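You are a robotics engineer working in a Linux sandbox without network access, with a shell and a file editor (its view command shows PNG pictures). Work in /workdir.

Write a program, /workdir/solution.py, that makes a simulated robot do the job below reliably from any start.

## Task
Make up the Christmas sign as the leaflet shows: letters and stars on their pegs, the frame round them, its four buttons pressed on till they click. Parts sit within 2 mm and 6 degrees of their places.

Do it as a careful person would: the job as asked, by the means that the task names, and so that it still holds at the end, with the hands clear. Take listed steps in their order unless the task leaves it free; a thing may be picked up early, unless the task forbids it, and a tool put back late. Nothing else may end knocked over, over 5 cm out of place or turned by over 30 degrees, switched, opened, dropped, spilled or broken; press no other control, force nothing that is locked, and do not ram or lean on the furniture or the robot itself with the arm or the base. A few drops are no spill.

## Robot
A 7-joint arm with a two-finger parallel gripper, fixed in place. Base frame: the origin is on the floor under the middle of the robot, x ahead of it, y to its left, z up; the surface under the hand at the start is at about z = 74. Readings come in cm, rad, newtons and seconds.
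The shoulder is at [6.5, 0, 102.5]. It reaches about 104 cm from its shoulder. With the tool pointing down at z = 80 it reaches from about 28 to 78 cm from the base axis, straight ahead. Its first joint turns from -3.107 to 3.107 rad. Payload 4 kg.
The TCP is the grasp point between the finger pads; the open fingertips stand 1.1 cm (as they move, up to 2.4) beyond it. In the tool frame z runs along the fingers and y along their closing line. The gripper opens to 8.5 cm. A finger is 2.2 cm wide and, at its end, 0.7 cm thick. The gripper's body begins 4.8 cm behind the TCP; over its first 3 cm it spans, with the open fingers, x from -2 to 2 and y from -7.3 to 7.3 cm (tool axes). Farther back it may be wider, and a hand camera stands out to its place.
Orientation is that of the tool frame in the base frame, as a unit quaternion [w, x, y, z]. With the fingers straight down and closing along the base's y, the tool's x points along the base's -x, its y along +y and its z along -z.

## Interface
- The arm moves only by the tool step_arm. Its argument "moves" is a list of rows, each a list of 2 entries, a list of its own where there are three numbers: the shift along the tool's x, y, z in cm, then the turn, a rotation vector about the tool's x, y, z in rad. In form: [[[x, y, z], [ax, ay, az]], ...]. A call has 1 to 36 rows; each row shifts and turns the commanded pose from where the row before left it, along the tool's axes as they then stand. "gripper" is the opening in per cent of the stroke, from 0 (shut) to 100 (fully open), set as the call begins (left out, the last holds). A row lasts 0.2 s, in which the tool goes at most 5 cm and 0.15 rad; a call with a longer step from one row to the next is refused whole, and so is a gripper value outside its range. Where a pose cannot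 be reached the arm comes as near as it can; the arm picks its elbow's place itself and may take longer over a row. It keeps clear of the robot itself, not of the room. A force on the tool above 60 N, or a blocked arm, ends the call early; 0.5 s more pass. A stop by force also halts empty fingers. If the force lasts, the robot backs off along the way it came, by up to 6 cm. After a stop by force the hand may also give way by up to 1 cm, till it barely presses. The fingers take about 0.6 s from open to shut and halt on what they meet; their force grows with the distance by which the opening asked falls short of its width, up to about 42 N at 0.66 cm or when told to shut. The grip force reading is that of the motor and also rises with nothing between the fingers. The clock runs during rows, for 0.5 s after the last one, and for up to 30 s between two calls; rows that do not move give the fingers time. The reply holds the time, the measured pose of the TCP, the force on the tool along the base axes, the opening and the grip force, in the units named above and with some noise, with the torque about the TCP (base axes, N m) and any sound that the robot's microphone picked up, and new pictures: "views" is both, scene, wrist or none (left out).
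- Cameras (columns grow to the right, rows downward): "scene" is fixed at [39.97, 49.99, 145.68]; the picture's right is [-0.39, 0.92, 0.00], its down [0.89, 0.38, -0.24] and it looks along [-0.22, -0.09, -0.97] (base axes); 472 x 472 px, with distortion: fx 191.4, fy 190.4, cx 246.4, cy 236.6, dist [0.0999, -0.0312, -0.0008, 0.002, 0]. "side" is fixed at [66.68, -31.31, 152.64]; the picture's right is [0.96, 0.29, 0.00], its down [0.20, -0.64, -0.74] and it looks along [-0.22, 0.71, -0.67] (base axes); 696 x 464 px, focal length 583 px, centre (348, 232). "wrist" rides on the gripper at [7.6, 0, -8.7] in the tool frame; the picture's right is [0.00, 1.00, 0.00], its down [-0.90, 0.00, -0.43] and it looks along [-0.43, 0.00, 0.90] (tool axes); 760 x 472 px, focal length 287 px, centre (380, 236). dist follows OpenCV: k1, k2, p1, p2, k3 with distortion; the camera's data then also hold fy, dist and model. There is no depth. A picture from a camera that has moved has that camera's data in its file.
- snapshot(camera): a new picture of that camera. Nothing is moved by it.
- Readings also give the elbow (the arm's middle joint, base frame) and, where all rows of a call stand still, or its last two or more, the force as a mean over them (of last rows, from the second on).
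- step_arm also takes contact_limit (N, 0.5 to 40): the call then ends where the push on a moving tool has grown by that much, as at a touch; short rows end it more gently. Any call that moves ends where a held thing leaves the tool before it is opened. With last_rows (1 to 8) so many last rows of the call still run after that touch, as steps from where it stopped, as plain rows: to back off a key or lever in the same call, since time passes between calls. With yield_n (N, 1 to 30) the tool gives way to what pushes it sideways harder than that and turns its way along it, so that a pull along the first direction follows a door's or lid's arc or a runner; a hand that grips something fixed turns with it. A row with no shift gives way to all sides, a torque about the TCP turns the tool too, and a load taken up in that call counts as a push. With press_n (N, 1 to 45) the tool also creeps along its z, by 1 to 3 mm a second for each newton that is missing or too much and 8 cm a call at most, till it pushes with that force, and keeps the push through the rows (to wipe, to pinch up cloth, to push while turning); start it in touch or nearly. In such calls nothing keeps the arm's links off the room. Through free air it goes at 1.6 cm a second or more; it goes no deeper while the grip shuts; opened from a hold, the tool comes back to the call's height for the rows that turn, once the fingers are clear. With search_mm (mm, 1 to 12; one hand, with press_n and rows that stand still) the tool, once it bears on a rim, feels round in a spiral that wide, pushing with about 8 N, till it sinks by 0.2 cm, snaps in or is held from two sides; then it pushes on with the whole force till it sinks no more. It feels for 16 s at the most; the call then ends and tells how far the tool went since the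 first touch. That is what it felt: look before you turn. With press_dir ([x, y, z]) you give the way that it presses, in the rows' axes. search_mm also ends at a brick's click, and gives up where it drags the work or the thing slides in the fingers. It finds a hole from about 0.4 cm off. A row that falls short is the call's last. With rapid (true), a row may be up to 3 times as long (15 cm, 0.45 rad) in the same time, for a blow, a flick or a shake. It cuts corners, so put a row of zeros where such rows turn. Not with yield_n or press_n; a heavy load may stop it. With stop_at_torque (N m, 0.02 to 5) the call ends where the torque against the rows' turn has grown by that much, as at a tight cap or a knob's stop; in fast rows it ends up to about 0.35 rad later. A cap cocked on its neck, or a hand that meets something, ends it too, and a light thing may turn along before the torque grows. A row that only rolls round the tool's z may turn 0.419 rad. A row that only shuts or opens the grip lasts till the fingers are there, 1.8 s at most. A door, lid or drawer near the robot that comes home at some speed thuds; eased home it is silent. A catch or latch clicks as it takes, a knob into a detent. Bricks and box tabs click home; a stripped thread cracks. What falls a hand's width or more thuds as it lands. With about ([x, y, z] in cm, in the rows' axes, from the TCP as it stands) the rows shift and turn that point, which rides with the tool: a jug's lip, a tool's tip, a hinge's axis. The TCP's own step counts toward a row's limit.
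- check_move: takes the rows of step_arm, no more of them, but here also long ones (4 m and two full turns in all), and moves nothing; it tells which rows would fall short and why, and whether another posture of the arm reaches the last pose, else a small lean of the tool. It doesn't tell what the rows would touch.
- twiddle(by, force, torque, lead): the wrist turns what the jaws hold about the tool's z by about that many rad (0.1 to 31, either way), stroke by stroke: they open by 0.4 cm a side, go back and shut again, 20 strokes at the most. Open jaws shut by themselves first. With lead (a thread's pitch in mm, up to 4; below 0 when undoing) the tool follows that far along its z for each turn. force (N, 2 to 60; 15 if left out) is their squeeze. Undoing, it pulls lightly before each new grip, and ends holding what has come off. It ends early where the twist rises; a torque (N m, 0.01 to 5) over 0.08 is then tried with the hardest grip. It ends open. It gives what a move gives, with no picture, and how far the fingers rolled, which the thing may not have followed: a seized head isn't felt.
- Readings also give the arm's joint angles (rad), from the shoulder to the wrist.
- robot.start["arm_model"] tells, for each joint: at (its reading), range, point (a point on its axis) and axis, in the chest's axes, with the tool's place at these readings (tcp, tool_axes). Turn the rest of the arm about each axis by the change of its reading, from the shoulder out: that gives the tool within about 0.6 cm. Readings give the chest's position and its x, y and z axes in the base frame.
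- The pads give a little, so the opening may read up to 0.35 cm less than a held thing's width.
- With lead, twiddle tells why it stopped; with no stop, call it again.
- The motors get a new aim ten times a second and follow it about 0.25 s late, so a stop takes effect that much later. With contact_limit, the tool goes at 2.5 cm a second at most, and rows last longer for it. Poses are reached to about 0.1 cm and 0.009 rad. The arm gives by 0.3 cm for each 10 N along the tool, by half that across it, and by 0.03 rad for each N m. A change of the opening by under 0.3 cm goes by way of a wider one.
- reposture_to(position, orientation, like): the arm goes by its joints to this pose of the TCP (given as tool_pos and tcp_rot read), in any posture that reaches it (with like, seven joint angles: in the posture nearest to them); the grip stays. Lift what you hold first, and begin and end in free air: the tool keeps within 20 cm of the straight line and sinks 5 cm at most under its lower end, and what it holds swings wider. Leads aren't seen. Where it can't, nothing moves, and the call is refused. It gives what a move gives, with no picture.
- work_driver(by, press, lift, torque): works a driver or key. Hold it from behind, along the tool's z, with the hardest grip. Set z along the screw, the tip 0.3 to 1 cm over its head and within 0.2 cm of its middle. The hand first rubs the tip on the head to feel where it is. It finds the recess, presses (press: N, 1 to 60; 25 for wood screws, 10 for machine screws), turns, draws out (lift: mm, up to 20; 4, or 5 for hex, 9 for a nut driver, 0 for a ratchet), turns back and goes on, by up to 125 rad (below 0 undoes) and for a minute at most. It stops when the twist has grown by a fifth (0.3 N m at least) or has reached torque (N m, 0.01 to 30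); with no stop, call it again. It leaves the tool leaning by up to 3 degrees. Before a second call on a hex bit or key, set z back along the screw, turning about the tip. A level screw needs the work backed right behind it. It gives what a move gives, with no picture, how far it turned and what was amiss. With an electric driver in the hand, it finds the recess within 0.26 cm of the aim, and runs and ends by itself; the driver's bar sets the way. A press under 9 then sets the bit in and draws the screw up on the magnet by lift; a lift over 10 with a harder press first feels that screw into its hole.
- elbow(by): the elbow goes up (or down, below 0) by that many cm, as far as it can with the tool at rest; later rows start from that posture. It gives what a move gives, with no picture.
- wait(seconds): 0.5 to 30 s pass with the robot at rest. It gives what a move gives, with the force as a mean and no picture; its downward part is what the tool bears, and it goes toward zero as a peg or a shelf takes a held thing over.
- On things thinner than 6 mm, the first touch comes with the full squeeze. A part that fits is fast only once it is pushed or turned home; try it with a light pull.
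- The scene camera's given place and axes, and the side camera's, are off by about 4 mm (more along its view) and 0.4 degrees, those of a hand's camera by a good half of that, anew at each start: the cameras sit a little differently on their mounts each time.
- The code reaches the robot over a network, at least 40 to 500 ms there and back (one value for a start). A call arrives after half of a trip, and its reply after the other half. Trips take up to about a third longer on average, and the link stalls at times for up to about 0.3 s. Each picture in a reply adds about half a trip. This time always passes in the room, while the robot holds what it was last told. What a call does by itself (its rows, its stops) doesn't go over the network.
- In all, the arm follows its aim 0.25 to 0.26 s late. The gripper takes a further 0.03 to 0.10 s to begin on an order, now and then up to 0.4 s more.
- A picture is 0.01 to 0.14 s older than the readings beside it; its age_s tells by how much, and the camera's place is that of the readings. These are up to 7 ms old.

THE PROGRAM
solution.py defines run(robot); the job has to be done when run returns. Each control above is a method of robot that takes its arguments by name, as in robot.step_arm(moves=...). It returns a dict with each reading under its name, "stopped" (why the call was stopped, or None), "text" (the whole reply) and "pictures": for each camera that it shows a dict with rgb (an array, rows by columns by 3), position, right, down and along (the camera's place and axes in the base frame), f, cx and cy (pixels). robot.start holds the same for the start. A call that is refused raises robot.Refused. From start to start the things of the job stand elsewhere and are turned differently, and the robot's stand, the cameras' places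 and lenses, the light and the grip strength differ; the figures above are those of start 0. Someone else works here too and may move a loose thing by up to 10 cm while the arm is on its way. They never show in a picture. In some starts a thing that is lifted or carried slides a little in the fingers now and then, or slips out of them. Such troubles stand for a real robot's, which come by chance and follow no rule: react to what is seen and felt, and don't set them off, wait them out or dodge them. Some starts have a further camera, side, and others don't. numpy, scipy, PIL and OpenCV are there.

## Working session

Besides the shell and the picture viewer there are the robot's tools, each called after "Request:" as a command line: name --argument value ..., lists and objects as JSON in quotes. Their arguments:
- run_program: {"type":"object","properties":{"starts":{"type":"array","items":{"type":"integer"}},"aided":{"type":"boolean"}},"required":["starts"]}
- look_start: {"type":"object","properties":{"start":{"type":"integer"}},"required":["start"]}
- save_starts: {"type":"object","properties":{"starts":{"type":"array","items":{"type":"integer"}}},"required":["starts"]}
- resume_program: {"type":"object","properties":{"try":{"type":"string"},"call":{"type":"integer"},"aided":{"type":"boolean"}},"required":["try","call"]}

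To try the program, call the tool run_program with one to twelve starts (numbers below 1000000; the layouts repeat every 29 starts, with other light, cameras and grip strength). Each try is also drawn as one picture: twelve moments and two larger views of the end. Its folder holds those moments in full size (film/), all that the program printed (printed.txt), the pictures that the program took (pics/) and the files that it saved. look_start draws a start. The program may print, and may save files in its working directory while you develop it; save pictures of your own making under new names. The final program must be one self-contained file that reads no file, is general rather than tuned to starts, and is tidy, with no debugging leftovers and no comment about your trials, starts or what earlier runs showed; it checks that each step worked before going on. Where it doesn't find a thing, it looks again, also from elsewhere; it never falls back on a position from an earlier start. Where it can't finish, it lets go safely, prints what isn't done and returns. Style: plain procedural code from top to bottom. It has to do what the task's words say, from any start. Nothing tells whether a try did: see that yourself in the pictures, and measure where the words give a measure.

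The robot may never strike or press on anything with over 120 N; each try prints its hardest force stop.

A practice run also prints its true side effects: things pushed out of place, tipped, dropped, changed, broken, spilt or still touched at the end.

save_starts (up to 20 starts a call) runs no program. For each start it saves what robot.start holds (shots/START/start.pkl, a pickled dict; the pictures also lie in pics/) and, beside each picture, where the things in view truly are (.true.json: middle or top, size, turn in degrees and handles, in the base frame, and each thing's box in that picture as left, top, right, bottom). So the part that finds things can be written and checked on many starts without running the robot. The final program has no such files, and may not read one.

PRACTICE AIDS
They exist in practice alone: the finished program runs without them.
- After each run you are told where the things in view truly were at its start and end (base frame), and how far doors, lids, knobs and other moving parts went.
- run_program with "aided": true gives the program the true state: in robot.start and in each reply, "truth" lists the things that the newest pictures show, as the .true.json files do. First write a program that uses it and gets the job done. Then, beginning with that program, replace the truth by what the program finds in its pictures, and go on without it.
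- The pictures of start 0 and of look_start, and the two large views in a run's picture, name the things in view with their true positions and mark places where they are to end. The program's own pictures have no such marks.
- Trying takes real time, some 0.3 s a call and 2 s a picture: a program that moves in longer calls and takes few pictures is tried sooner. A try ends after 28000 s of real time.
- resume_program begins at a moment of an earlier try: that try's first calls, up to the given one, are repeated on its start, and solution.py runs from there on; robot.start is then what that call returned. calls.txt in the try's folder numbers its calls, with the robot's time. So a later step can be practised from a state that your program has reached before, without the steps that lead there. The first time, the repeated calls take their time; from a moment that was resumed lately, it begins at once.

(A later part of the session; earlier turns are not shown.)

```bash
cd /workdir && cat src/45_plan.py src/50_move.py
```

```text
# ---------------------------------------------------------------- choosing grips

TILTS = (0.0, 0.12, 0.24, -0.15, 0.36, -0.3, 0.48, 0.6, 0.7, 0.8, 0.9)


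def holds_of(kind):
    """The ways to hold a part: the middle between the pads, the side of the camera, the width and a cost."""
    quarter = np.pi / 2
    if kind == "H":
        return ([(0.0, y, yaw, 4.2, 0.15 * abs(y)) for y in (0.0, 1.4, -1.4) for yaw in (quarter, -quarter)]
                + [(x, 0.0, yaw, 5.0, 0.25) for x in (1.45, -1.45) for yaw in (0.0, np.pi)])
    if kind == "O":
        return [(0.0, 0.0, k * quarter, 4.2 if k % 2 else 5.0, 0.0) for k in range(4)]
    if kind == "star":
        return [(*(0.31 * heading(yaw + quarter)[:2]), yaw + turn, 4.18, 0.0)
                for yaw in np.arange(5) * 2 * np.pi / 5 for turn in (0.0, np.pi)]
    if kind == "button":
        return [(0.0, 0.0, yaw, 1.6, 0.0) for yaw in np.arange(16) * np.pi / 8]
    # A strip is held so that the camera has one of its holes in sight.
    offsets = (3.7, 4.4, 5.1, 5.8, 6.5) if kind == "long strip" else (0.0, 0.8, 1.6)
    return [(x * np.cos(yaw), 0.0, yaw, 1.8, 0.05 * x) for x in offsets for yaw in (0.0, np.pi)]


def grip_pose(hold, tilt, tip_gap):
    """The tool in the part's frame, with what the pads touch centred on the hold and tip_gap under them."""
    x, y, yaw, width, _ = hold
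    pad = np.array(list(product(np.linspace(-1.1, 1.1, 23), [0.0], finger_tip(width) - np.linspace(0, 2, 21))))
    pad = carry(tool_pose((0, 0, 0), 0.0, tilt), pad)
    height = tip_gap - pad[:, 2].min()
    touching = pad[pad[:, 2] + height < THICK - 0.1, 0]
    return tool_pose((x, y, height) - (touching.min() + touching.max()) / 2 * heading(yaw), yaw, tilt)


def things_about(job, but=None):
    """The shape and pose of everything of the kit that lies about."""
    things = [(SHAPES["board"], job.board)] + [(p.shape, job.board @ p.pose) for p in job.places if p.filled]
    return things + [(part.shape, part.pose) for part in job.loose if part is not but]


def clearance(job, points, floor=0.0, but=None):
    """How far the points stay from the pegs and from the kit's things that stand above a floor."""
    least, middle = 9.0, points.mean(axis=0)
    spread = np.linalg.norm(points[:, :2] - middle[:2], axis=1).max() + 3.0
    for shape, pose in things_about(job, but):
        if pose[2, 3] + shape.height > floor + 0.1 and np.linalg.norm((pose[:3, 3] - middle)[:2]) < shape.radius + spread:
            least = min(least, solid_distance(shape, carry(inverse(pose), points)).min())
    offsets = carry(inverse(job.board), points)[:, None] - job.peg_tops
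    return min(least, np.maximum(np.linalg.norm(offsets[..., :2], axis=2) - 0.27, offsets[..., 2]).min())


def crowding(job, tool, opening, floor, but=None):
    """A cost for the nearness of the hand to other things: 0 with room to spare, over 3 where it would touch."""
    fingers, body = carry(tool, finger_points(opening)), carry(tool, body_points(opening))
    cost = 12 * max(0.3 - min(clearance(job, fingers, floor, but), fingers[:, 2].min() - job.table + 0.15), 0)
    cost += 5 * max(1.0 - min(clearance(job, body), body[:, 2].min() - job.table), 0)
    if job.leaflet is not None:
        cost += 3 * max(2.0 - leaflet_distance(job, np.r_[fingers, body]).min(), 0)
    return cost + clutter_under(job, np.r_[fingers[::3], body[body[:, 2] < job.table + 4.5]])


def clutter_under(job, points):
    """A cost for the unknown things that stand under these points."""
    near = job.clutter[np.linalg.norm((job.clutter - points.mean(axis=0))[:, :2], axis=1) < 16]
    return min(0.3 * (np.linalg.norm(near[:, None, :2] - points[:, :2], axis=2) < 0.45).any(axis=1).sum(), 3.0)


def entry_height(place):
    """How far above its seat a part meets its pegs."""
    return BOARD_SIZE[2] + pegs_of(place)[1] - place.pose[2, 3] - faces_at(place.shape, np.array(99.0))[0]


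def within_reach(tool, rise):
    return reachable(tool) and reachable(shifted(tool, rise * UP))


def seated_tool(job, place, turn, in_hand):
    """The tool's pose that seats a part at its place, or None. A strip leans a little where it's too far else."""
    seat = job.board @ place.pose @ flat_pose(0, 0, 0, turn)
    for lean in (0.0, 0.03, -0.03, 0.06, -0.06, 0.09, -0.09, 0.12, -0.12) if place.shape.radius > 5 else (0.0,):
        middle = pose_of((0, 0, np.mean(place.shape.tab[1:])))
        tool = shifted(seat, 0.9 * abs(lean) * UP) @ middle @ pose_of(turn=(lean, 0, 0)) @ inverse(in_hand @ middle)
        if within_reach(tool, entry_height(place) + 0.7):
            return tool, abs(lean)
    return None, 0.0


def best_seating(job, place, in_hand, width):
    """The cost and the turn of the best way round to set a part on its place with this grip."""
    options = [(np.inf, 0.0)]
    turns = place.shape.turns or 16
    for turn in np.arange(turns) * 2 * np.pi / turns:
        tool, lean = seated_tool(job, place, turn, in_hand)
        if tool is not None:
            sight = outline_distance(SHAPES["board"], carry(inverse(job.board) @ tool, (5.0, 0.0, 0.0)))
            cost = 8 * lean + strain(tool) + 0.12 * max(sight + 2, 0)
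            if cost < min(options)[0]:
                options.append((cost + crowding(job, tool, width + 0.5, (job.board @ place.pose)[2, 3]), turn))
    return min(options)


def plan_grip(job, part, place):
    """The best grip that takes this part from where it lies to the place (or just up, with no place), or None."""
    best = None
    for hold, tilt in sorted(product(holds_of(part.kind), TILTS), key=lambda pair: pair[0][4] + 2 * abs(pair[1])):
        cost = hold[4] + 2 * abs(tilt) + 10 * max(0.8 - part.rating, 0)
        if best is not None and cost > best.cost:
            break
        grip = grip_pose(hold, tilt, 0.35 if part.kind == "button" else 0.25)
        tool = part.pose @ grip
        if not within_reach(tool, 3.5):
            continue
        tightness, opening = min((extra + crowding(job, tool, hold[3] + play, 0.0, part), hold[3] + play)
                                 for play, extra in ((0.7, 0.0), (0.35, 0.7)))
        cost += strain(tool) + tightness
        cost += 2.5 * sum(abs(tool[:3, 1] @ failed[:3, 1]) > 0.95 and apart(tool, failed)[0] < 1.2
                          for failed in job.failed_grips)
        if place is not None and (best is None or cost < best.cost):
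            cost += best_seating(job, place, inverse(grip), hold[3])[0]
        if cost < (np.inf if best is None else best.cost):
            best = SimpleNamespace(cost=cost, part=part, place=place, grip=grip, width=hold[3], opening=opening)
    return best


def parts_for(job, place):
    return [part for part in job.loose if (part.kind, part.colour) == (place.kind, place.colour)]


def plan_for(job, place):
    plans = [plan_grip(job, part, place) for part in parts_for(job, place)]
    return min((plan for plan in plans if plan is not None), key=lambda plan: plan.cost, default=None)


def pair_cost(job, first, second):
    """What it costs to fill two places in this order; the first part is in the fingers' way for the second."""
    plans = [plan_for(job, first)]
    first.filled = True
    plans.append(plan_for(job, second))
    first.filled = False
    return sum(30.0 if plan is None else plan.cost for plan in plans)


# ---------------------------------------------------------------- moving the arm

class Trouble(Exception):
    """A step didn't work out as planned."""


def note_reply(job, reply):
    w, x, y, z = reply["tcp_rot"]
    job.reply = reply
    job.tool = pose_of(reply["tool_pos"], Rotation.from_quat([x, y, z, w]).as_rotvec())
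    job.opening = reply["opening"]
    job.sounds += str(reply.get("heard") or "")
    if reply.get("heard"): print('   heard', DEV['n'], reply["heard"])  #DBG


def line_to(start, goal, step):
    """Evenly spaced poses on the straight way to the goal."""
    turn = turn_of(inverse(start) @ goal)
    shift = goal[:3, 3] - start[:3, 3]
    count = int(np.ceil(max(np.linalg.norm(shift) / step, np.linalg.norm(turn) / 0.13, 1e-6)))
    return [shifted(start @ pose_of(turn=turn * k / count), shift * k / count) for k in range(1, count + 1)]


def send(job, poses, rest=0, opening=None, picture=False, **options):
    """Takes the tool through the poses and lets it rest for some rows. Tells whether it got there."""
    poses = list(poses)
    poses += [poses[-1] if poses else job.aim] * rest
    if opening is not None:
        options["gripper"] = float(np.clip(100 * opening / STROKE, 0, 100))
    while poses:
        batch, poses = poses[:36], poses[36:]
        steps = [inverse(a) @ b for a, b in zip([job.aim] + batch, batch)]
        rows = [[step[:3, 3].round(5).tolist(), turn_of(step).round(6).tolist()] for step in steps]
        views = "wrist" if picture and not poses else "none"
        note_reply(job, job.robot.step_arm(moves=rows, views=views, **options))
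        options.pop("gripper", None)
        stopped = bool(job.reply["stopped"]) or "out of reach" in job.reply["text"]
        if stopped: print('   stop', DEV['n'], str(job.reply["stopped"])[:90], "out of reach" in job.reply["text"], np.round(job.reply["contact_force"], 1))  #DBG
        job.aim = batch[-1]
        distance, angle = apart(job.aim, job.tool)
        if stopped or (distance > 0.7 or angle > 0.03) and np.linalg.norm(job.reply["contact_force"]) < 3:
            if not stopped: print('   resync', DEV['n'], distance, angle)  #DBG
            job.aim = job.tool.copy() if angle > 0.02 else shifted(job.aim, (job.tool - job.aim)[:3, 3])
        check_hold(job, opening)
        if stopped:
            return False
    return True


def check_hold(job, opening):
    if job.held is not None and opening is None and job.opening < job.held.width - 0.7:
        job.lost_at, job.held = carry(job.tool, job.held.in_hand[:3, 3]), None
        raise Trouble("the part slipped out of the fingers")


def take_view(job):
    """The newest hand camera picture with what is needed to measure in it."""
    if "wrist" not in job.reply.get("pictures", {}):
        note_reply(job, job.robot.snapshot(camera="wrist"))
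    return make_view(job.reply["pictures"]["wrist"], job.tool, job.mount, job.opening)


def polar_of(pose):
    radius = np.linalg.norm((pose[:3, 3] - SHOULDER)[:2])
    return np.array([azimuth_of(pose[:3, 3]), radius, pose[2, 3], spin_of(pose), *tool_angles(pose)[1:]])


def pose_from_polar(polar):
    """The pose for these polar figures, drawn in towards the robot where it would be out of reach."""
    azimuth, radius, height, spin, tilt, roll = polar
    position = SHOULDER * (1, 1, 0) + radius * heading(azimuth) + height * UP
    pose = tool_pose(position, azimuth + spin, tilt, roll)
    for _ in range(4):
        excess = np.linalg.norm(wrist_of(pose) - SHOULDER) - REACH
        pose = shifted(pose, -max(excess, 0) * heading(azimuth))
    return pose


def polar_path(corners, step=4.0):
    """Poses along an arc round the robot from one set of polar figures to the next."""
    poses = []
    for a, b in zip(corners, corners[1:]):
        change = b - a
        length = np.linalg.norm([change[0] * max(a[1], b[1]), change[1], change[2]])
        turn = np.linalg.norm([change[0] + change[3], change[4], change[5]])
        count = int(np.ceil(max(length / step, turn / 0.12, 1e-6)))
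        poses += [pose_from_polar(a + change * k / count) for k in range(1, count + 1)]
    return poses


def in_short_steps(start, poses):
    return [pose for a, b in zip([start] + poses, poses) for pose in line_to(a, b, 4.8)]


def look_pose(spot, height, spin=0.0, tilt=0.3):
    """The tool pose that puts the camera at this height straight over a spot of the table."""
    pose = tool_pose((0, 0, 0), azimuth_of(spot) + spin, tilt)
    polar = polar_of(shifted(pose, np.array([spot[0], spot[1], TABLE + height]) - carry(pose, CAMERA_PLACE)))
    polar[1] = max(polar[1], 28.0)
    return pose_from_polar(polar)


def take_posture(job, pose):
    """Brings the arm to the pose by its joints, with the elbow up."""
    x, y, z, w = Rotation.from_matrix(pose[:3, :3]).as_quat()
    note_reply(job, job.robot.reposture_to(position=pose[:3, 3].tolist(), orientation=[w, x, y, z],
                                           like=[float(angle) for angle in posture_for(pose)]))
    job.aim = pose if apart(pose, job.tool)[0] < 0.5 else job.tool.copy()


def hand_points(job):
    """Points on the hand and on what it holds, in the tool's frame."""
    points = np.r_[finger_points(job.opening)[::3], body_points(job.opening)]
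    return points if job.held is None else np.r_[points, carry(job.held.in_hand, job.held.shape.hull[::6])]


def room_on(job, path):
    """How far the hand stays from the leaflet and from the robot's column along a path."""
    points = np.concatenate([carry(pose, hand_points(job)) for pose in path])
    room = np.linalg.norm(points[points[:, 2] < 100, :2], axis=1).min(initial=99.0) - 12.0
    return room if job.leaflet is None else min(room, leaflet_distance(job, points).min())


def way_to(job, goal):
    """Up to a height that clears the table's things, round the robot, and down to the goal."""
    start, end = polar_of(job.aim), polar_of(goal)
    lowest = min((hand_points(job) @ pose[2, :3]).min() for pose in (job.aim, goal))
    level = np.array([0, 0, job.table + CLEAR_HEIGHT - lowest, 0, 0, 0])
    first, last = (np.where(level > 0, np.maximum(polar, level), polar) for polar in (start, end))
    paths = []
    for inwards, upwards in ((0, 0), (6, 0), (-6, 0), (12, 4), (12, 14)):
        detour = np.array([0, -inwards, upwards, 0, 0, 0])
        middle = [first + (last - first) * share + detour for share in (0.15, 0.85)] if inwards else []
        paths.append(polar_path([start, first, *middle, last, end]))
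        if room_on(job, paths[-1]) > min(2.5, room_on(job, [job.aim, goal]) - 0.2):
            return paths[-1]
    return max(paths, key=lambda path: room_on(job, path))


def raise_elbow(job):
    if abs(job.reply["joint angles"][2]) > 0.6:
        note_reply(job, job.robot.elbow(by=20))
        print('   elbow', job.reply["joint angles"], apart(job.aim, job.tool))  #DBG


def travel(job, goal, opening=None):
    """Takes the tool through free air to the goal, and a picture there."""
    for _ in range(3):
        raise_elbow(job)
        if send(job, in_short_steps(job.aim, way_to(job, goal)), rest=3, opening=opening, picture=True):
            return take_view(job)
        rise(job, 5.0)
        take_posture(job, pose_from_polar(polar_of(shifted(job.aim, max(job.table + 22 - job.aim[2, 3], 0) * UP))))
    raise Trouble("the arm can't get there")


def go_straight(job, goal, step, **options):
    return send(job, line_to(job.aim, goal, step), **options)


def rise(job, height, **options):
    """Lifts the tool straight up, as far as it reaches."""
    return go_straight(job, pose_from_polar(polar_of(shifted(job.aim, height * UP))), 1.0, **options)


def lower(job, depth, step, limit):
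    """Lowers the tool till it's that much deeper or pushes with the limit."""
    return go_straight(job, shifted(job.aim, -depth * UP), step, rest=1, contact_limit=limit)


def bring_to(job, goal, point, tolerance=0.055):
    """Turns the tool as the goal stands, and shifts it till a point of its frame is where the goal has it."""
    aim = shifted(goal, (job.aim - job.tool)[:3, 3])
    for gain in (1.0, 0.7, 0.7):
        if not go_straight(job, aim, 0.7, rest=2, contact_limit=8):
            raise Trouble("the hand met something")
        gap = carry(goal, point) - carry(job.tool, point)
        print('   settle', np.abs(gap[:2]).max().round(3), gap[2].round(2))  #DBG
        if np.abs(gap * (1, 1, 0.7)).max() < tolerance:
            break
        aim = shifted(job.aim, gain * gap)
```

```bash
cd /workdir && cat src/60_survey.py src/70_work.py
```

```text
# ---------------------------------------------------------------- looking round

def look_at_board(job, spot):
    """Looks for the board from close above a spot, and notes where it lies."""
    for height, back in ((31, 5), (34, -4)):
        view = travel(job, look_pose(spot - back * heading(azimuth_of(spot)), height))
        fitted = find_board(job, view, spot, 16)
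        if fitted is not None:
            job.board = laid_flat(job, fitted.pose)
            print('   board', job.board[:3, 3].round(2), np.degrees(yaw_of(job.board)).round(1))  #DBG
            return True
    return False


def locate_board(job):
    """Finds the board where it was last seen, or else by looking all round from high up."""
    if job.board is not None and look_at_board(job, job.board[:3, 3]):
        return
    azimuth = azimuth_of(job.tool[:3, 3])
    for turn in (0.0, -0.8, 0.8, 1.6, -1.6, -2.4, 2.4, 0.0):
        if abs(azimuth + turn) < 2.6:
            view = travel(job, look_pose(SHOULDER + 50 * heading(azimuth + turn), 44))
            guess = find_gingham(job, view, view.camera[:3, 3], 45)
            if guess is not None and look_at_board(job, guess[:3, 3]):
                return
    raise Trouble("the board is nowhere to be seen")


def adjust_mount(job, sightings):
    """The camera's mount and the board's pose that best explain all sightings, and the pixels left over."""
    def model(x):
        return job.mount @ pose_of(x[:3], x[3:6] / 20), job.board @ flat_pose(*x[6:9], x[9] / 20)

    def gaps(x):
        mount, board = model(x)
        for view, _ in sightings:
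            view.camera = view.tool @ mount
        return np.concatenate([edge_gaps(view, board, edges) for view, edges in sightings])

    rough = least_squares(gaps, np.zeros(10), loss="soft_l1")
    result = least_squares(gaps, rough.x, loss="cauchy", f_scale=0.5)
    print('   calibration', result.x.round(3), [round(float(np.median(np.abs(edge_gaps(v, model(result.x)[1], e)))), 2) for v, e in sightings])  #DBG
    return *model(result.x), max(np.median(np.abs(edge_gaps(view, model(result.x)[1], edges))) for view, edges in sightings)


def calibrate(job):
    """Finds how the camera really sits on the hand, and the table's height, from five views of the gingham."""
    for _ in range(4):
        locate_board(job)
        azimuth, sightings = azimuth_of(job.board[:3, 3]), []
        for height, spin, tilt in ((22, -1.57, 0.4), (19, -1.57, -0.15), (20, 0, 0.1), (19, 1.57, -0.15), (22, 1.57, 0.4)):
            spot = job.board[:3, 3] - 4 * heading(azimuth) + 12 * (0.4 - tilt) * heading(azimuth + spin)
            view = travel(job, look_pose(spot, height, spin, tilt))
            fitted = fit_board(job, view, job.board, (12, 6, 3, 2), loose=10)
            if fitted is None:
                break
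            sightings.append((view, fitted.edges))
        else:
            mount, board, left_over = adjust_mount(job, sightings)
            if left_over < 0.6:
                job.mount, job.board, job.table = mount, board, board[2, 3]
                return
    raise Trouble("the camera could not be calibrated")


def survey_spots(job):
    """Where to look for parts: behind, beside and before the board, and then farther out."""
    middle, across, away = job.board[:3, 3], job.board[:3, 0], job.board[:3, 1]
    away = away * np.sign(away @ (middle - SHOULDER))
    offsets = [(0, 8), (26, 8), (26, -13), (0, -15), (-26, -13), (-26, 8),
               (-40, 18), (-48, -8), (-12, -26), (12, -26), (48, -8), (40, 18), (13, 0), (-13, 0)]
    return [middle + x * across + y * away for x, y in offsets]


def overlap(shape, pose, other_shape, other_pose):
    """Whether two sightings claim the same spot."""
    return min(outline_distance(shape, carry(inverse(pose), other_pose[:3, 3])),
               outline_distance(other_shape, carry(inverse(other_pose), pose[:3, 3])),
               np.linalg.norm((pose - other_pose)[:2, 3]) - 1.2) < 0.2


def note_parts(job, view, kinds, centre, half, floor=0.0):
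    """Adds to the known loose parts those of these kinds that the picture shows round a centre."""
    freedom = FALLEN if floor else LYING
    for kind, colour in kinds:
        part = SimpleNamespace(kind=kind, colour=colour, shape=SHAPES[kind], freedom=freedom)
        for match, pose in find_parts(job, view, part, centre, half, floor, freedom):
            rating = match - 0.001 * np.linalg.norm(pose[:3, 3] - view.camera[:3, 3]) - 0.05 * (floor > 0)
            rivals = [known for known in job.loose if known.colour == colour
                      and overlap(part.shape, pose, known.shape, known.pose)]
            mounted = any(place.filled and place.colour == colour
                          and overlap(part.shape, pose, place.shape, job.board @ place.pose) for place in job.places)
            if not mounted and all(known.rating < rating for known in rivals):
                job.loose = [known for known in job.loose if not any(known is rival for rival in rivals)]
                job.loose.append(SimpleNamespace(**vars(part), pose=pose, rating=rating))


def missing_kinds(job):
    open_places = [place for place in job.places if not place.filled]
    kinds = [(place.kind, place.colour) for place in open_places]
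    return sorted({kind for kind, place in zip(kinds, open_places) if len(parts_for(job, place)) < kinds.count(kind)})


def survey(job):
    """Finds the leaflet, the loose parts, and where other things stand on the table."""
    steps = np.arange(-55.0, 55.0, 0.4)
    job.clutter = job.board[:3, 3] + np.array(list(product(steps, steps, [0.0])))
    kinds = missing_kinds(job)
    for count, spot in enumerate(survey_spots(job)):
        if count >= 6 and not missing_kinds(job):
            break
        view = travel(job, look_pose(spot, 40))
        if job.leaflet is None and count < 6:
            job.leaflet = find_leaflet(job, view)
        note_parts(job, view, kinds if count < 6 else missing_kinds(job), view.camera[:3, 3], 36)
        note_clutter(job, view)
    for shape, pose in things_about(job):
        job.clutter = job.clutter[outline_distance(shape, carry(inverse(pose), job.clutter)) > (1.7 if shape.radius > 5 else 1.0)]
    job.spots = [part.pose[:3, 3] for part in job.loose]
    print('survey', count, 'missing', missing_kinds(job), 'loose', len(job.loose), 'leaflet', job.leaflet is not None, 'clutter', len(job.clutter))  #DBG


def search_for(job, place, near):
    """Looks for a part that isn't where it was: round a spot, also on top of other things, then everywhere."""
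    known, kinds = len(parts_for(job, place)), [(place.kind, place.colour)]
    azimuth, height = azimuth_of(near), 26 + place.shape.radius
    close = [look_pose(near - 4 * heading(azimuth + spin), height, spin) for spin in (0.0, 1.2, -1.2)]
    far = [look_pose(spot, 40) for spot in sorted(survey_spots(job), key=lambda spot: np.linalg.norm(spot - near))]
    for count, pose in enumerate(close[:2] + far[:4] + close[2:] + far[4:]):
        DEV['tag'] = 'search'  #DBG
        view = travel(job, pose, STROKE)
        note_parts(job, view, kinds, view.camera[:3, 3], 36)
        for floor in (0.7, 1.9, 2.9):
            if len(parts_for(job, place)) <= known:
                note_parts(job, view, kinds, near, 15, floor)
        if len(parts_for(job, place)) > known:
            p = job.loose[-1]; print('   found', DEV['n'], count, p.pose[:3, 3].round(1), round(slope_of(p.pose), 2), round(p.rating, 2))  #DBG
            DEV.setdefault('fits', []).append((DEV['n'], p.kind, p.pose, job.mount))  #DBG
            return


# ---------------------------------------------------------------- picking up

def forget(job, part):
    job.loose = [other for other in job.loose if other is not part]


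def look_again(job, plan):
    """Looks at the part from just over the grip and corrects its pose."""
    part = plan.part
    DEV['tag'] = 'pregrasp'  #DBG
    view = travel(job, pose_from_polar(polar_of(shifted(part.pose @ plan.grip, 3.5 * UP))), plan.opening)
    pose, match, _ = fit_part(view, part, part.pose, part.freedom, (10, 6, 3, 2))
    print('   pregrasp', DEV['n'], round(match, 2), np.round(apart(pose, part.pose), 3))  #DBG
    DEV.setdefault('fits', []).append((DEV['n'], part.kind, pose, job.mount))  #DBG
    if match < 0.62:
        forget(job, part)
        job.lost_at = part.pose[:3, 3]
        raise Trouble("the part isn't where it was")
    if not part.shape.turns:
        pose = pose @ flat_pose(0, 0, 0, yaw_of(inverse(pose) @ part.pose))
    moved, part.pose = apart(pose, part.pose), pose
    if moved[0] > 0.6 or moved[1] > 0.12:
        raise Trouble("the part lies otherwise than it seemed")


def pick_up(job, plan):
    """Grips the part and lifts it."""
    look_again(job, plan)
    part, goal = plan.part, plan.part.pose @ plan.grip
    job.failed_grips.append(goal)
    bring_to(job, shifted(goal, 2.0 * UP), (0, 0, 0), tolerance=0.1)
    lower(job, job.tool[2, 3] - goal[2, 3], 0.3, 6)
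    if job.tool[2, 3] - goal[2, 3] > 0.3:
        raise Trouble("a finger met something beside the part")
    send(job, [], rest=3, opening=0.0)
    print('   grip', job.opening, plan.width, job.reply["grip_force"], np.round(job.reply["contact_force"], 1), np.round(apart(goal, job.tool), 3))  #DBG
    if abs(job.opening - plan.width + 0.1) > 0.45:
        send(job, [], rest=3, opening=max(job.opening + 0.6, plan.opening))
        raise Trouble("the fingers didn't close on the part")
    job.failed_grips.pop()
    forget(job, part)
    in_hand = inverse(plan.grip)
    in_hand[::2, 3] = (inverse(job.tool) @ part.pose)[::2, 3]
    job.held = SimpleNamespace(kind=part.kind, colour=part.colour, shape=part.shape, in_hand=in_hand,
                               width=job.opening, sure=part.freedom is LYING)
    rise(job, 2.5)


def look_in_hand(job, view):
    """Measures how the part sits between the fingers; it may have slid or swung there."""
    held = job.held
    between_pads = pose_of((0, 0, finger_tip(held.width) - 0.5)) @ inverse(tool_pose((0, 0, 0), 0, tool_angles(view.tool)[1]))
    pivot, guess = view.tool @ between_pads, view.tool @ held.in_hand
    pose, match, _ = fit_part(view, held, guess, GRIPPED, (6, 3, 2), view.in_picture, pivot)
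    slides = np.array([pivot @ pose_of((x, 0, z), (0, swing, 0)) @ inverse(pivot) @ guess for x, z, swing in
                       product(np.arange(-1.5, 1.6, 0.15), np.arange(-1.2, 0.7, 0.2), np.arange(-0.6, 0.61, 0.1))])
    edges = seen_edges(held.shape, held.colour, carry(inverse(guess), view.camera[:3, 3]))
    starts = [pose, *best_guesses(view, edges, held.colour, slides, 0.12, 3 * (match < 0.8), view.in_picture)]
    slid, slid_match, _ = max((fit_part(view, held, start, SLID, (6, 3, 2), view.in_picture, pivot) for start in starts),
                              key=lambda fit: fit[1])
    d = inverse(guess) @ pose; e = inverse(guess) @ slid  #DBG
    print('   in hand', DEV['n'], round(match, 2), d[:3, 3].round(2), turn_of(d).round(3), '| free', round(slid_match, 2), e[:3, 3].round(2), turn_of(e).round(3))  #DBG
    if slid_match > match + 0.1 or not held.sure:
        pose, match = slid, slid_match
    DEV.setdefault('fits', []).append((DEV['n'], held.kind, pose, job.mount))  #DBG
    if match > 0.45:
        held.in_hand, held.sure = inverse(view.tool) @ pose, True
    return match > 0.45


def let_go(job):
    """Opens the fingers a little and takes them up. Gives the pose in which the part was left."""
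    held, job.held = job.held, None
    pose = job.tool @ held.in_hand
    send(job, [], rest=3, opening=held.width + 0.7)
    rise(job, 3.0, rest=2, picture=True)
    return pose


def put_down(job):
    """Lays the held part on a free spot of the table, well within reach."""
    held, options = job.held, []
    spots = job.spots + [(a + b) / 2 for a, b in zip(job.spots, job.spots[3:])]
    for spot, yaw in product(spots, np.arange(12) * np.pi / 6):
        pose = flat_pose(spot[0], spot[1], job.table, yaw)
        tool = pose @ inverse(held.in_hand)
        tool = shifted(tool, max(job.table + 0.15 - carry(tool, finger_points(held.width))[:, 2].min(), 0) * UP)
        if within_reach(tool, 3.5):
            hull = carry(pose, held.shape.hull[::4])
            cost = 4 * max(2.0 - clearance(job, hull), 0) + strain(tool) + clutter_under(job, hull)
            cost += 0.05 * abs(np.linalg.norm((spot - SHOULDER)[:2]) - 55)
            options.append((cost + crowding(job, tool, held.width + 0.7, 0.0), len(options), tool))
    if not options:
        raise Trouble("there's no place to lay the part down")
    travel(job, shifted(min(options)[2], 3.0 * UP))
    lower(job, 3.1, 0.2, 4)
    job.lost_at = let_go(job)[:3, 3]


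# ---------------------------------------------------------------- mounting

def line_up(job, place):
    """Holds the part over its place and measures both in one picture. Gives the tool's pose that seats it."""
    for _ in range(4):
        cost, turn = best_seating(job, place, job.held.in_hand, job.held.width)
        if cost > 8:
            break
        goal = seated_tool(job, place, turn, job.held.in_hand)[0]
        DEV['tag'] = 'hover'  #DBG
        view = travel(job, shifted(goal, (entry_height(place) + 0.7) * UP))
        if not look_in_hand(job, view):
            break
        fitted = fit_board(job, view, job.board)
        if fitted is None:
            rise(job, 3.0)
            locate_board(job)
            continue
        d = inverse(job.board @ place.pose) @ fitted.pose @ place.pose  #DBG
        print('   board off', d[:3, 3].round(3), turn_of(d).round(4))  #DBG
        job.board = laid_flat(job, fitted.pose)
        seat = seated_tool(job, place, turn, job.held.in_hand)[0]
        if seat is not None and apart(seat, goal)[0] < 0.5 and apart(seat, goal)[1] < 0.06:
            return seat
    put_down(job)
    raise Trouble("the part had to be laid down for a new grip")


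def thread_strip(job, goal, entry):
    """Lowers a strip till the hole farther from the hand is on its post and the other just over its own."""
    holes = carry(job.held.in_hand, np.c_[job.held.shape.holes, [0.0, 0.0]])
    near, far = sorted(holes, key=np.linalg.norm)
    way = carry(goal, near) - carry(goal, far)
    tipped = pose_of(carry(goal, far), 0.8 * np.cross(way, UP) / (way @ way)) @ pose_of(-carry(goal, far)) @ goal
    bring_to(job, shifted(tipped, (entry + 0.3) * UP), far)
    twist = np.array(job.reply["torque"])
    arrived = lower(job, 0.85, 0.15, 4)
    print('   far end', arrived, np.round(job.reply["torque"] - twist, 2), np.round(job.reply["contact_force"], 1))  #DBG
    if not arrived or (job.reply["torque"] - twist) @ unit(np.cross(UP, way)) > 0.15:
        raise Trouble("the strip's end missed its post")
    gap = (carry(goal, near) - carry(job.tool, near)) * (1, 1, 0)
    if np.abs(gap).max() > 0.05:
        go_straight(job, shifted(job.aim, gap), 1.0, rest=1)


def click_home(job):
    """Pushes a button on in small steps till it clicks, and takes the push off again."""
    for _ in range(5):
        if "snap" in job.sounds or job.reply["contact_force"][2] > 22 or not lower(job, 0.2, 0.1, 15):
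            break
    print('   click', repr(job.sounds), np.round(job.reply["contact_force"], 1))  #DBG
    if job.reply["contact_force"][2] > 4:
        rise(job, 0.03 * job.reply["contact_force"][2])
    return "snap" in job.sounds.split("pop")[-1]


def set_on_pegs(job, place):
    """Lowers the held part onto its pegs, lets go, and looks whether it sits."""
    goal, entry = line_up(job, place), entry_height(place)
    DEV['tag'] = 'insert'  #DBG
    job.sounds = ""
    if place.shape.radius > 5:
        thread_strip(job, goal, entry)
    else:
        bring_to(job, shifted(goal, (entry + 0.3) * UP), job.held.in_hand[:3, 3])
    end = shifted(goal, (job.aim - job.tool)[:3, 3])
    end[:2, 3] = job.aim[:2, 3]
    arrived = go_straight(job, end, 0.15, rest=1, contact_limit=10)
    print('   insert', arrived, (job.tool - goal)[:3, 3].round(2), np.round(job.reply["contact_force"], 1), np.round(job.reply["torque"], 2), job.opening)  #DBG
    if job.tool[2, 3] - goal[2, 3] > 0.4:
        raise Trouble("the part didn't go down on its pegs")
    clicked = place.kind != "button" or click_home(job)
    DEV['tag'] = 'verify'  #DBG
    let_go(job)
    if not sits(job, take_view(job), place) and not inspect(job, place):
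        job.lost_at = (job.board @ place.pose)[:3, 3]
        raise Trouble("the part doesn't sit in its place")
    place.filled = True
    if not clicked or "pop" in job.sounds.split("snap")[-1]:
        press_button(job, place)


def sits(job, view, place):
    """Whether the picture shows the part seated in its place."""
    seat = job.board @ place.pose
    pose, match, _ = fit_part(view, place, seat, SEATED, (6, 3, 2))
    d = inverse(seat) @ pose  #DBG
    print('   verify', DEV['n'], round(match, 2), d[:3, 3].round(2), turn_of(d).round(3))  #DBG
    DEV.setdefault('fits', []).append((DEV['n'], place.kind, pose, job.mount))  #DBG
    return match > 0.55 and np.abs(carry(pose, place.shape.face) - carry(seat, place.shape.face)).max() < 0.4


def inspect(job, place):
    """Takes a second look at a place, from higher up."""
    spot = (job.board @ place.pose)[:3, 3]
    view = travel(job, look_pose(spot - 7 * heading(azimuth_of(spot)), 19 + place.shape.radius / 2), STROKE)
    fitted = fit_board(job, view, job.board)
    if fitted is not None:
        job.board = laid_flat(job, fitted.pose)
    return sits(job, view, place)


def press_button(job, place):
    """Presses a button that sits on its post with the shut fingertips till it clicks."""
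    top = carry(job.board @ place.pose, place.shape.height * UP)
    poses = [tool_pose((0, 0, 0), azimuth_of(top), tilt) for tilt in (0.0, 0.1, 0.2, 0.3)]
    poses = [shifted(pose, top - carry(pose, (0, 0, finger_tip(0.0)))) for pose in poses]
    goal = next((pose for pose in poses if within_reach(pose, 2.5)), poses[-1])
    travel(job, shifted(goal, 2.5 * UP), 0.0)
    bring_to(job, shifted(goal, 1.2 * UP), (0, 0, 0), tolerance=0.1)
    job.sounds = ""
    lower(job, 1.3, 0.15, 12)
    place.filled = click_home(job)
    rise(job, 3.0)
    if not place.filled:
        job.lost_at = top
        raise Trouble("the button didn't click")


def fetch(job, place):
    """Finds a part for the place and picks it up; one that no grip can seat is first laid down nearer."""
    if job.lost_at is not None or not parts_for(job, place):
        near, job.lost_at = job.board[:3, 3] if job.lost_at is None else job.lost_at, None
        search_for(job, place, near)
    plan = plan_for(job, place)
    if plan is None:
        plans = [plan_grip(job, part, None) for part in parts_for(job, place)]
        plan = min((plan for plan in plans if plan is not None), key=lambda plan: plan.cost, default=None)
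    if plan is None:
        raise Trouble("no such part is in sight and within reach")
    print(place.colour, place.kind, 't', job.reply['t'], 'cost', round(plan.cost, 1), 'grip', plan.grip[:3, 3].round(1), np.round(tool_angles(plan.grip), 2), np.round(job.reply["joint angles"], 1))  #DBG
    pick_up(job, plan)


def fill(job, place):
    """Puts a part in its place, trying anew whenever a step goes wrong."""
    misses = 0
    for _ in range(ATTEMPTS):
        try:
            if job.held is not None and misses >= 2:
                put_down(job)
            if job.held is None:
                misses = 0
                fetch(job, place)
            set_on_pegs(job, place)
            return
        except Trouble as trouble:
            print(f"{place.colour} {place.kind}: {trouble}")
            misses += 1
            back_off(job)
    raise Trouble(f"the {place.colour} {place.kind} could not be mounted")


def back_off(job):
    try:
        if job.tool[2, 3] < job.table + 10:
            rise(job, 3.0)
    except Trouble as trouble:
        print(trouble)


# ---------------------------------------------------------------- the job

ATTEMPTS = 8


def run(robot):
    steps = board_places()
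    job = SimpleNamespace(robot=robot, mount=nominal_mount(), table=TABLE, board=None, leaflet=None, held=None,
                          places=[place for step in steps for place in step], loose=[], failed_grips=[],
                          lost_at=None, sounds="")
    job.peg_tops = np.concatenate([feet + height * UP for feet, height in map(pegs_of, job.places)])
    DEV['job'] = job  #DBG
    note_reply(job, robot.start)
    job.aim = job.tool.copy()
    go_straight(job, shifted(job.aim, max(108 - job.aim[2, 3], 0) * UP), 4.0, opening=STROKE)
    take_posture(job, look_pose(SHOULDER + 50 * heading(azimuth_of(job.tool[:3, 3])), 44))
    calibrate(job)
    survey(job)
    for step in steps:
        if step[0].kind == "H" and pair_cost(job, *step[::-1]) + 0.7 < pair_cost(job, *step):
            step.reverse()
        for place in step:
            fill(job, place)
    DEV['tag'] = 'final'  #DBG
    view = travel(job, look_pose(job.board[:3, 3] - 8 * heading(azimuth_of(job.board[:3, 3])), 32), STROKE)
    print('DONE', sum(sits(job, view, place) for place in job.places))
```

```bash
cd /workdir && cat dev/logtail.py dev/ed.py dev/log.sh dev/calls.py dev/track.py dev/show.py; ls runs dev; ls runs/008_start15 | head -20
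```

```text
DEV = {}
_run = run
def run(robot):
    import pickle, time, traceback
    log = []
    def keep(name, kw, r):
        d = {k: v for k, v in r.items() if k != 'pictures'}
        if 'wrist' in r.get('pictures', {}):
            p = dict(r['pictures']['wrist']); p['png'] = cv2.imencode('.png', p.pop('rgb'))[1]; d['wrist'] = p
        d['call'] = (name, kw); d['tag'] = DEV.get('tag'); log.append(d); DEV['n'] = len(log) - 1
    class Wrap:
        start = robot.start; Refused = robot.Refused
        def __getattr__(self, name):
            def f(**kw):
                r = getattr(robot, name)(**kw)
                if name != 'check_move': keep(name, kw, r)
                return r
            return f
    keep('start', {}, robot.start)
    t0 = time.time()
    import sys
    out = sys.stdout; sys.stdout = open('dbg.txt', 'w', buffering=1)
    try:
        _run(Wrap())
    except Exception:
        traceback.print_exc(limit=-4, file=sys.stdout)
    finally:
        pickle.dump(log, open('log.pkl', 'wb'))
        if 'job' in DEV: DEV['job'] = {k: v for k, v in vars(DEV['job']).items() if k not in ('robot', 'reply')}
        pickle.dump(DEV, open('dev.pkl', 'wb'))
        sys.stdout.close(); sys.stdout = out
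        print(open('dbg.txt').read().strip().split('\n')[-1][:150])
        print('real', round(time.time() - t0), 'cpu', round(time.process_time()))
DEV = {}
def sub(path,*pairs):
    path='/workdir/src/'+path; s=open(path).read()
    for a,b in zip(pairs[::2],pairs[1::2]):
        assert a in s,(path,a); s=s.replace(a,b)
    open(path,'w').write(s)
def cut(path,a,b,new):
    path='/workdir/src/'+path; s=open(path).read(); i=s.index(a); j=s.index(b,i) if b else len(s)
    open(path,'w').write(s[:i]+new+s[j:])
#!/bin/bash
# the unusual lines of a run's prints
f=/workdir/runs/$1/dbg.txt; [ -f $f ] || f=/workdir/runs/$1/printed.txt
python3 - $f <<'P'
import sys,re
head=None
for l in open(sys.argv[1]):
    l=l.rstrip(); w=l.split(); num=lambda: [float(x) for x in re.findall(r'-?\d+\.?\d*',l)]
    if not w: continue
    if ' cost ' in l: head=l; 
    if ' cost ' in l and num()[1]<2.5: continue
    if w[0] in('settle','elbow','grip','calibration','board') : continue
    if w[0]=='pregrasp' and num()[1]>0.75 and num()[2]<0.25: continue
    if w[0]=='in' and num()[1]>0.62 and num()[8]<num()[1]+0.1 and max(map(abs,num()[2:5]))<0.13: continue
    if w[0]=='insert' and w[1]=='True' and abs(num()[2])<0.2 and max(map(abs,num()[3:6]))<4: continue
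    if w[0]=='far' and w[2]=='True' and max(map(abs,num()[:3]))<0.13: continue
    if w[0]=='verify' and num()[1]>0.7 and abs(num()[4])<0.22: continue
    if w[0]=='heard' and w[2:]==['snap']: continue
    if w[0]=='click' and w[1]=="'snap'" and num()[2]<8: continue
    if head and head!=l: print(head[:105])
    head=None
    print(l[:150])
P
from lib import *
d=sys.argv[1]; L=load(d)
for i in range(int(sys.argv[2]),min(int(sys.argv[3])+1,len(L))):
    r=L[i]; n,kw=r['call']; m=np.array(kw.get('moves',np.zeros((0,2,3))))
    print(i,r['t'],n[:4],len(m),m[:,0].sum(0).round(2),{k:(round(v,1) if isinstance(v,float) else v) for k,v in kw.items() if k not in('moves','views','press_dir','position','orientation','like')},'->',r['tool_pos'],np.array(tool_angles(tool_of(r))),'F',r['contact_force'],r['opening'],r.get('heard',''),(r['stopped'] or '')[:int(sys.argv[4]) if len(sys.argv)>4 else 40],'PIC' if 'wrist' in r else '')
from lib import *
L=load(sys.argv[1]); a,b=int(sys.argv[2]),int(sys.argv[3])
aim=None
for i,r in enumerate(L[:b+1]):
    n,kw=r['call']
    if n=='reposture_to':
        w,x,y,z=kw['orientation']; aim=pose_of(kw['position'],Rotation.from_quat([x,y,z,w]).as_rotvec())
    elif n=='step_arm' and aim is not None:
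        for s,t in kw['moves']: aim=aim@pose_of(s,t)
    T=tool_of(r)
    if i>=a: print(i,'cmd',aim[:3,3].round(2),np.array(tool_angles(aim)),'err',(T-aim)[:3,3].round(2),np.array(tool_angles(T))-np.array(tool_angles(aim)),r['contact_force'],len(kw.get('moves',[])),r['t'])
    if r.get('stopped'): aim=T.copy()
from lib import *
d=sys.argv[1]; L=load(d); D=pickle.load(open(f'/workdir/runs/{d}/dev.pkl','rb')); ims=[]; ids=[int(a) for a in sys.argv[2].split(',')]
mount=D['job']['mount']
crop=[int(a) for a in sys.argv[3].split(',')] if len(sys.argv)>3 else [0,760,0,472]
sc=float(sys.argv[4]) if len(sys.argv)>4 else 0.66
for i in ids:
    v=view_of(L[i],mount); im=cv2.resize(v.rgb.astype(np.uint8),None,fx=sc,fy=sc,interpolation=cv2.INTER_CUBIC if sc>1 else cv2.INTER_AREA)
    for n,kind,pose,_ in D.get('fits',[]):
        if n==i:
            e=seen_edges(SHAPES[kind],'red',carry(inverse(pose),v.camera[:3,3]))[0]
            for u in (project(v,carry(pose,e))+0.5)*sc: cv2.circle(im,(int(u[0]),int(u[1])),0,(0,255,255),-1)
    ims.append(im[int(crop[2]*sc):int(crop[3]*sc),int(crop[0]*sc):int(crop[1]*sc)])
sheet(ims,max(1,min(len(ims),1540//ims[0].shape[1])),labels=ids)
dev:
cal.py
cal2.py
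calls.py
collect.py
ed.py
g2.py
g3.py
g4.py
geo.py
lib.py
log.sh
logtail.py
motion.py
show.py
t1.py
t10.py
t11.py
t12.py
t2.py
t3.py
t4.py
t5.py
t6.py
t7.py
t8.py
t9.py
track.py
truth.py

runs:
003_start0
004_start2
005_start2
006_start10
006_start24
006_start5
007_start2
008_start0
008_start12
008_start15
008_start20
calls.txt
dev.pkl
film
film.png
log.pkl
pics
printed.txt
solution.py
```

```bash
cd /workdir && cat dev/lib.py && dev/log.sh 008_start15 | head -90; cd dev; python3 calls.py 008_start15 150 166 60
```

```text
import glob, pickle, time, sys
DEV={'n':0}
for _f in sorted(glob.glob('/workdir/src/*.py')): exec(compile(open(_f).read(),_f,'exec'))
np.set_printoptions(precision=3,suppress=True,linewidth=200)
def load(d):
    L=pickle.load(open(f'/workdir/runs/{d}/log.pkl','rb'))
    return L
def tool_of(r):
    w,x,y,z=r['tcp_rot']; return pose_of(r['tool_pos'],Rotation.from_quat([x,y,z,w]).as_rotvec())
def rgb(r): return cv2.imdecode(r['wrist']['png'],1)
def view_of(r,mount=None):
    p=dict(r['wrist']); p['rgb']=rgb(r)
    return make_view(p,tool_of(r),nominal_mount() if mount is None else mount,r['opening'])
def sheet(ims,cols,path='/tmp/a.png',scale=1.0,labels=None):
    ims=[cv2.resize(np.ascontiguousarray(i[...,::-1]),None,fx=scale,fy=scale,interpolation=cv2.INTER_AREA if scale<1 else cv2.INTER_CUBIC) for i in ims]
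    if labels is not None:
        for i,l in zip(ims,labels): cv2.putText(i,str(l),(4,20),0,0.7,(0,255,255),2)
    while len(ims)%cols: ims.append(ims[0]*0)
    cv2.imwrite(path,np.vstack([np.hstack(ims[i:i+cols]) for i in range(0,len(ims),cols)]))
survey 6 missing [] loose 16 leaflet True clutter 20112
red O t 90.1 cost 2.6 grip [0.  0.6 2.7] [-1.57  0.36 -0.  ] [-0.8  0.9  0.1  0.6 -0.1  1.4  0. ]
   stop 26 stopped in row 7: the force on the tool changed by as much as was asked; the commanded pos False [ 0.2 -0.8  1.1]
   insert False [ 0.14 -0.14  0.97] [ 0.2 -0.8  1.1] [0.06 0.   0.  ] 4.12
red O: the part didn't go down on its pegs
   in hand 28 0.84 [ 0.    0.05 -0.02] [ 0.003 -0.001 -0.001] | free 0.94 [ 0.    0.07 -0.05] [ 0.034 -0.007 -0.002]
white O t 236.8 cost 3.2 grip [ 0.2 -0.   2.5] [3.14 0.12 0.  ] [-1.1  0.8 -0.2  1.4  0.2  0.9  0.9]
   in hand 87 0.5 [ 0.02 -0.01 -0.03] [-0.001  0.002 -0.   ] | free 0.5 [ 0.06 -0.01 -0.09] [-0.006 -0.006 -0.002]
yellow star t 266.4 cost 0.3 grip [-0.3  0.1  2.5] [-1.88 -0.    0.  ] [-1.3  0.7 -0.2  1.6  0.   0.7  1.
   in hand 98 0.53 [-0.   -0.01 -0.02] [-0.001 -0.001  0.007] | free 0.53 [ 0.06  0.19 -0.29] [0.017 0.004 0.028]
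yellow star t 292.9 cost 1.6 grip [-0.1  0.8  2.7] [-1.88  0.7   0.  ] [-0.7  0.9  0.5  1.3 -0.5  1.  -1.
   stop 109 stopped in row 14: the held thing left the tool; the commanded pose is now the measured on False [-3.6 -0.7 -0.2]
yellow star: the part slipped out of the fingers
   found 112 0 [ 24.3 -53.   76.6] 0.11 0.87
yellow star t 318.5 cost 1.2 grip [0.3 0.1 2.5] [-1.26 -0.    0.  ] [-0.6  0.4  0.8  1.9 -0.6  0.7  0.6]
   pregrasp 114 0.91 [0.441 0.156]
yellow star: the part lies otherwise than it seemed
yellow star t 327.0 cost 0.3 grip [-0.2  0.3  2.6] [-1.88  0.12  0.  ] [-1.   0.7  0.4  1.5 -0.3  0.9  1.
   pregrasp 116 0.9 [0.287 0.139]
yellow star: the part lies otherwise than it seemed
yellow star t 331.9 cost 0.4 grip [0.2 0.3 2.6] [-1.26  0.12  0.  ] [-1.   0.8  0.5  1.4 -0.5  1.   0.7]
   pregrasp 118 0.97 [0.313 0.137]
yellow star: the part lies otherwise than it seemed
yellow star t 336.9 cost 0.2 grip [ 0.2 -0.3  2.5] [-2.51 -0.    0.  ] [-1.   0.7  0.3  1.5 -0.3  0.9  1.
   stop 131 stopped in row 9: the force on the tool changed by as much as was asked; the commanded pos False [ 0.8  0.7 -0.1]
   insert False [-0.06  0.01  0.75] [ 0.8  0.7 -0.1] [0.   0.04 0.03] 4.17
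yellow star: the part didn't go down on its pegs
   stop 135 stopped in row 9: the force on the tool changed by as much as was asked; the commanded pos False [ 0.3 -0.9  0.6]
   insert False [-0.02 -0.01  0.76] [ 0.3 -0.9  0.6] [ 0.02 -0.01  0.02] 4.17
yellow star: the part didn't go down on its pegs
   found 141 0 [  4.1 -48.9  74. ] 0.0 0.88
brown long strip t 410.4 cost 1.1 grip [-5.3 -0.   2.8] [3.14 0.24 0.  ] [-1.2  0.7  0.1  1.6 -0.1  0.8  
   stop 154 stopped in row 6: the force on the tool changed by as much as was asked; the commanded pos False [ 0.5  0.7 -0.2]
brown long strip: a finger met something beside the part
brown long strip t 423.2 cost 1.1 grip [5.3 0.  2.8] [0.   0.24 0.  ] [-1.2  0.6 -0.4  2.1  0.   0.4  0.8
   stop 161 stopped in row 7: the held thing left the tool; the commanded pose is now the measured one False [-3.5 -1.1  0.6]
brown long strip: the part slipped out of the fingers
   found 165 2 [ 32.2 -35.5  74.9] 0.48 0.7
brown long strip t 464.5 cost 1.2 grip [-6.8  0.   2.8] [ 3.14 -0.15  0.  ] [-1.1  0.5  0.   1.3 -0.   1.
   pregrasp 166 0.35 [0.867 0.01 ]
brown long strip: the part isn't where it was
   found 168 0 [ 27.  -31.3  74. ] 0.0 0.95
brown long strip t 514.6 cost 2.5 grip [-6.5  0.   2.7] [ 3.14 -0.    0.  ] [-1.3  1.  -0.1  1.  -0.1  1.   1.2]
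   pregrasp 183 0.54 [0.185 0.097]
brown long strip: the part isn't where it was
   found 195 8 [ 32.2 -35.5  74.8] 0.49 0.7
brown long strip t 614.1 cost 2.9 grip [-6.5  0.   2.7] [ 3.14 -0.    0.  ] [-1.2  0.5 -0.   1.3  0.   1.  -0. ]
   pregrasp 196 0.57 [0.138 0.077]
brown long strip: the part isn't where it was
   found 207 8 [ 32.2 -35.5  74.9] 0.48 0.7
brown long strip t 717.9 cost 2.6 grip [5.8 0.  2.7] [ 0. -0.  0.] [-1.3  0.5 -0.3  1.3  0.2  1.  -0.1]
   pregrasp 208 0.53 [0.185 0.119]
brown long strip: the part isn't where it was
   found 219 8 [ 32.1 -35.5  74.9] 0.49 0.7
brown long strip t 813.2 cost 2.2 grip [6.5 0.  2.7] [ 0. -0.  0.] [-1.5  0.5 -0.6  1.3  0.3  1.1 -0.2]
   pregrasp 220 0.0 [0.627 0.261]
brown long strip: the part isn't where it was
   resync 229 0.707875947787035 0.004136340503988164
   found 231 8 [ 32.1 -35.5  74.9] 0.49 0.7
brown long strip t 908.6 cost 2.6 grip [5.8 0.  2.7] [ 0. -0.  0.] [-1.4  0.5 -0.4  1.3  0.2  1.1 -0.2]
   pregrasp 232 0.04 [0.513 0.194]
brown long strip: the part isn't where it was
   found 243 8 [ 32.2 -35.5  75. ] 0.49 0.7
brown long strip t 990.9 cost 1.8 grip [6.5 0.  2.7] [ 0. -0.  0.] [-1.3  0.5 -0.2  1.3  0.1  1.  -0.1]
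   pregrasp 244 0.05 [0.733 0.235]
brown long strip: the part isn't where it was
   found 256 8 [ 32.2 -35.6  74.9] 0.48 0.7
brown long strip t 1081.2 cost 2.3 grip [5.8 0.  2.7] [ 0. -0.  0.] [-1.4  0.5 -0.3  1.3  0.2  1.1 -0.1]
   pregrasp 257 0.02 [0.728 0.248]
brown long strip: the part isn't where it was
   found 268 8 [ 32.1 -35.5  74.9] 0.49 0.7
brown long strip t 1169.4 cost 2.1 grip [6.5 0.  2.7] [ 0. -0.  0.] [-1.5  0.5 -0.6  1.3  0.4  1.1 -0.3]
   pregrasp 269 0.08 [0.398 0.232]
brown long strip: the part isn't where it was
Traceback (most recent call last):
  File "solution.py", line 1471, in run
    _run(Wrap())
    ~~~~^^^^^^^^
  File "solution.py", line 1444, in run
    fill(job, place)
    ~~~~^^^^^^^^^^^^
  File "solution.py", line 1411, in fill
    raise Trouble(f"the {place.colour} {place.kind} could not be mounted")
<run_path>.Trouble: the brown long strip could not be mounted
real 1598 cpu 495
150 408.7 step 3 [0. 0. 0.] {'gripper': 57.2} -> [22.56, -46.51, 78.33] [-1.257 -0.009  0.006] F [-0.4, -0.6, -0.3] 4.85   
151 410.4 step 5 [-0. -0. -3.] {} -> [22.57, -46.59, 81.28] [-1.255 -0.009  0.006] F [0.3, -0.4, 0.1] 4.85   PIC
152 418.0 step 15 [ -1.48 -19.65   1.04] {'gripper': 29.4} -> [35.36, -31.23, 80.5] [-0.104  0.245  0.009] F [0.1, -0.1, 1.1] 2.51   PIC
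153 420.0 step 5 [-0.42  0.01  1.59] {'contact_limit': 8} -> [35.25, -31.31, 78.96] [-0.104  0.245  0.009] F [0.4, -1.1, 0.1] 2.51   
154 421.9 step 9 [-0.5   0.    2.05] {'contact_limit': 6} -> [35.34, -31.36, 77.78] [-0.104  0.245  0.009] F [0.5, 0.7, -0.2] 2.51  stopped in row 6: the force on the tool changed by as much a 
155 423.2 step 3 [ 0.71  0.   -2.91] {} -> [35.27, -31.28, 80.84] [-0.104  0.245  0.009] F [0.4, 0.6, 0.1] 2.51   
156 428.7 step 7 [1.65 4.64 0.85] {'gripper': 29.4} -> [36.86, -35.9, 80.34] [0.056 0.245 0.003] F [0.1, 0.5, 0.9] 2.51   PIC
157 430.6 step 5 [-0.41  0.16  1.43] {'contact_limit': 8} -> [36.8, -36.1, 78.89] [0.056 0.245 0.003] F [-1.0, 0.3, 1.0] 2.51   
158 432.9 step 8 [-0.48  0.    1.98] {'contact_limit': 6} -> [36.83, -36.24, 76.81] [0.056 0.245 0.003] F [0.2, 0.0, -0.2] 2.51   
159 434.3 step 3 [0. 0. 0.] {'gripper': 0.0} -> [36.82, -36.24, 76.82] [0.056 0.245 0.003] F [0.7, 1.5, -0.4] 1.83   
160 435.6 step 3 [ 0.59  0.   -2.43] {} -> [36.76, -36.27, 79.27] [0.056 0.245 0.003] F [0.3, -0.4, -1.0] 1.83   
161 437.6 step 11 [-0.1  22.38 -2.15] {} -> [37.53, -51.21, 82.56] [0.014 0.243 0.014] F [-3.5, -1.1, 0.6] 0.0  stopped in row 7: the held thing left the tool; the commande PIC
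162 438.9 step 3 [ 0.72 -0.04 -2.91] {} -> [37.84, -50.88, 85.57] [0.018 0.247 0.014] F [0.5, 0.2, 0.0] 0.0   
163 443.2 step 15 [ -6.19  -2.55 -20.26] {'gripper': 100.0} -> [28.39, -43.31, 103.36] [-1.087  0.303 -0.   ] F [0.2, -1.2, 0.7] 8.51   PIC
164 454.2 step 15 [0.56 8.86 0.17] {'gripper': 100.0} -> [23.72, -51.64, 103.44] [ 0.045  0.299 -0.001] F [0.3, -0.1, 0.7] 8.51   PIC
165 464.5 step 15 [ 5.55 -1.22  1.75] {'gripper': 100.0} -> [29.87, -53.41, 103.47] [-1.148  0.3   -0.002] F [0.3, 0.5, 0.0] 8.51   PIC
166 474.9 step 15 [-10.65 -21.66  21.49] {'gripper': 29.4} -> [37.0, -31.0, 80.22] [-0.094 -0.147  0.005] F [0.0, 0.1, 0.3] 2.56   PIC
```

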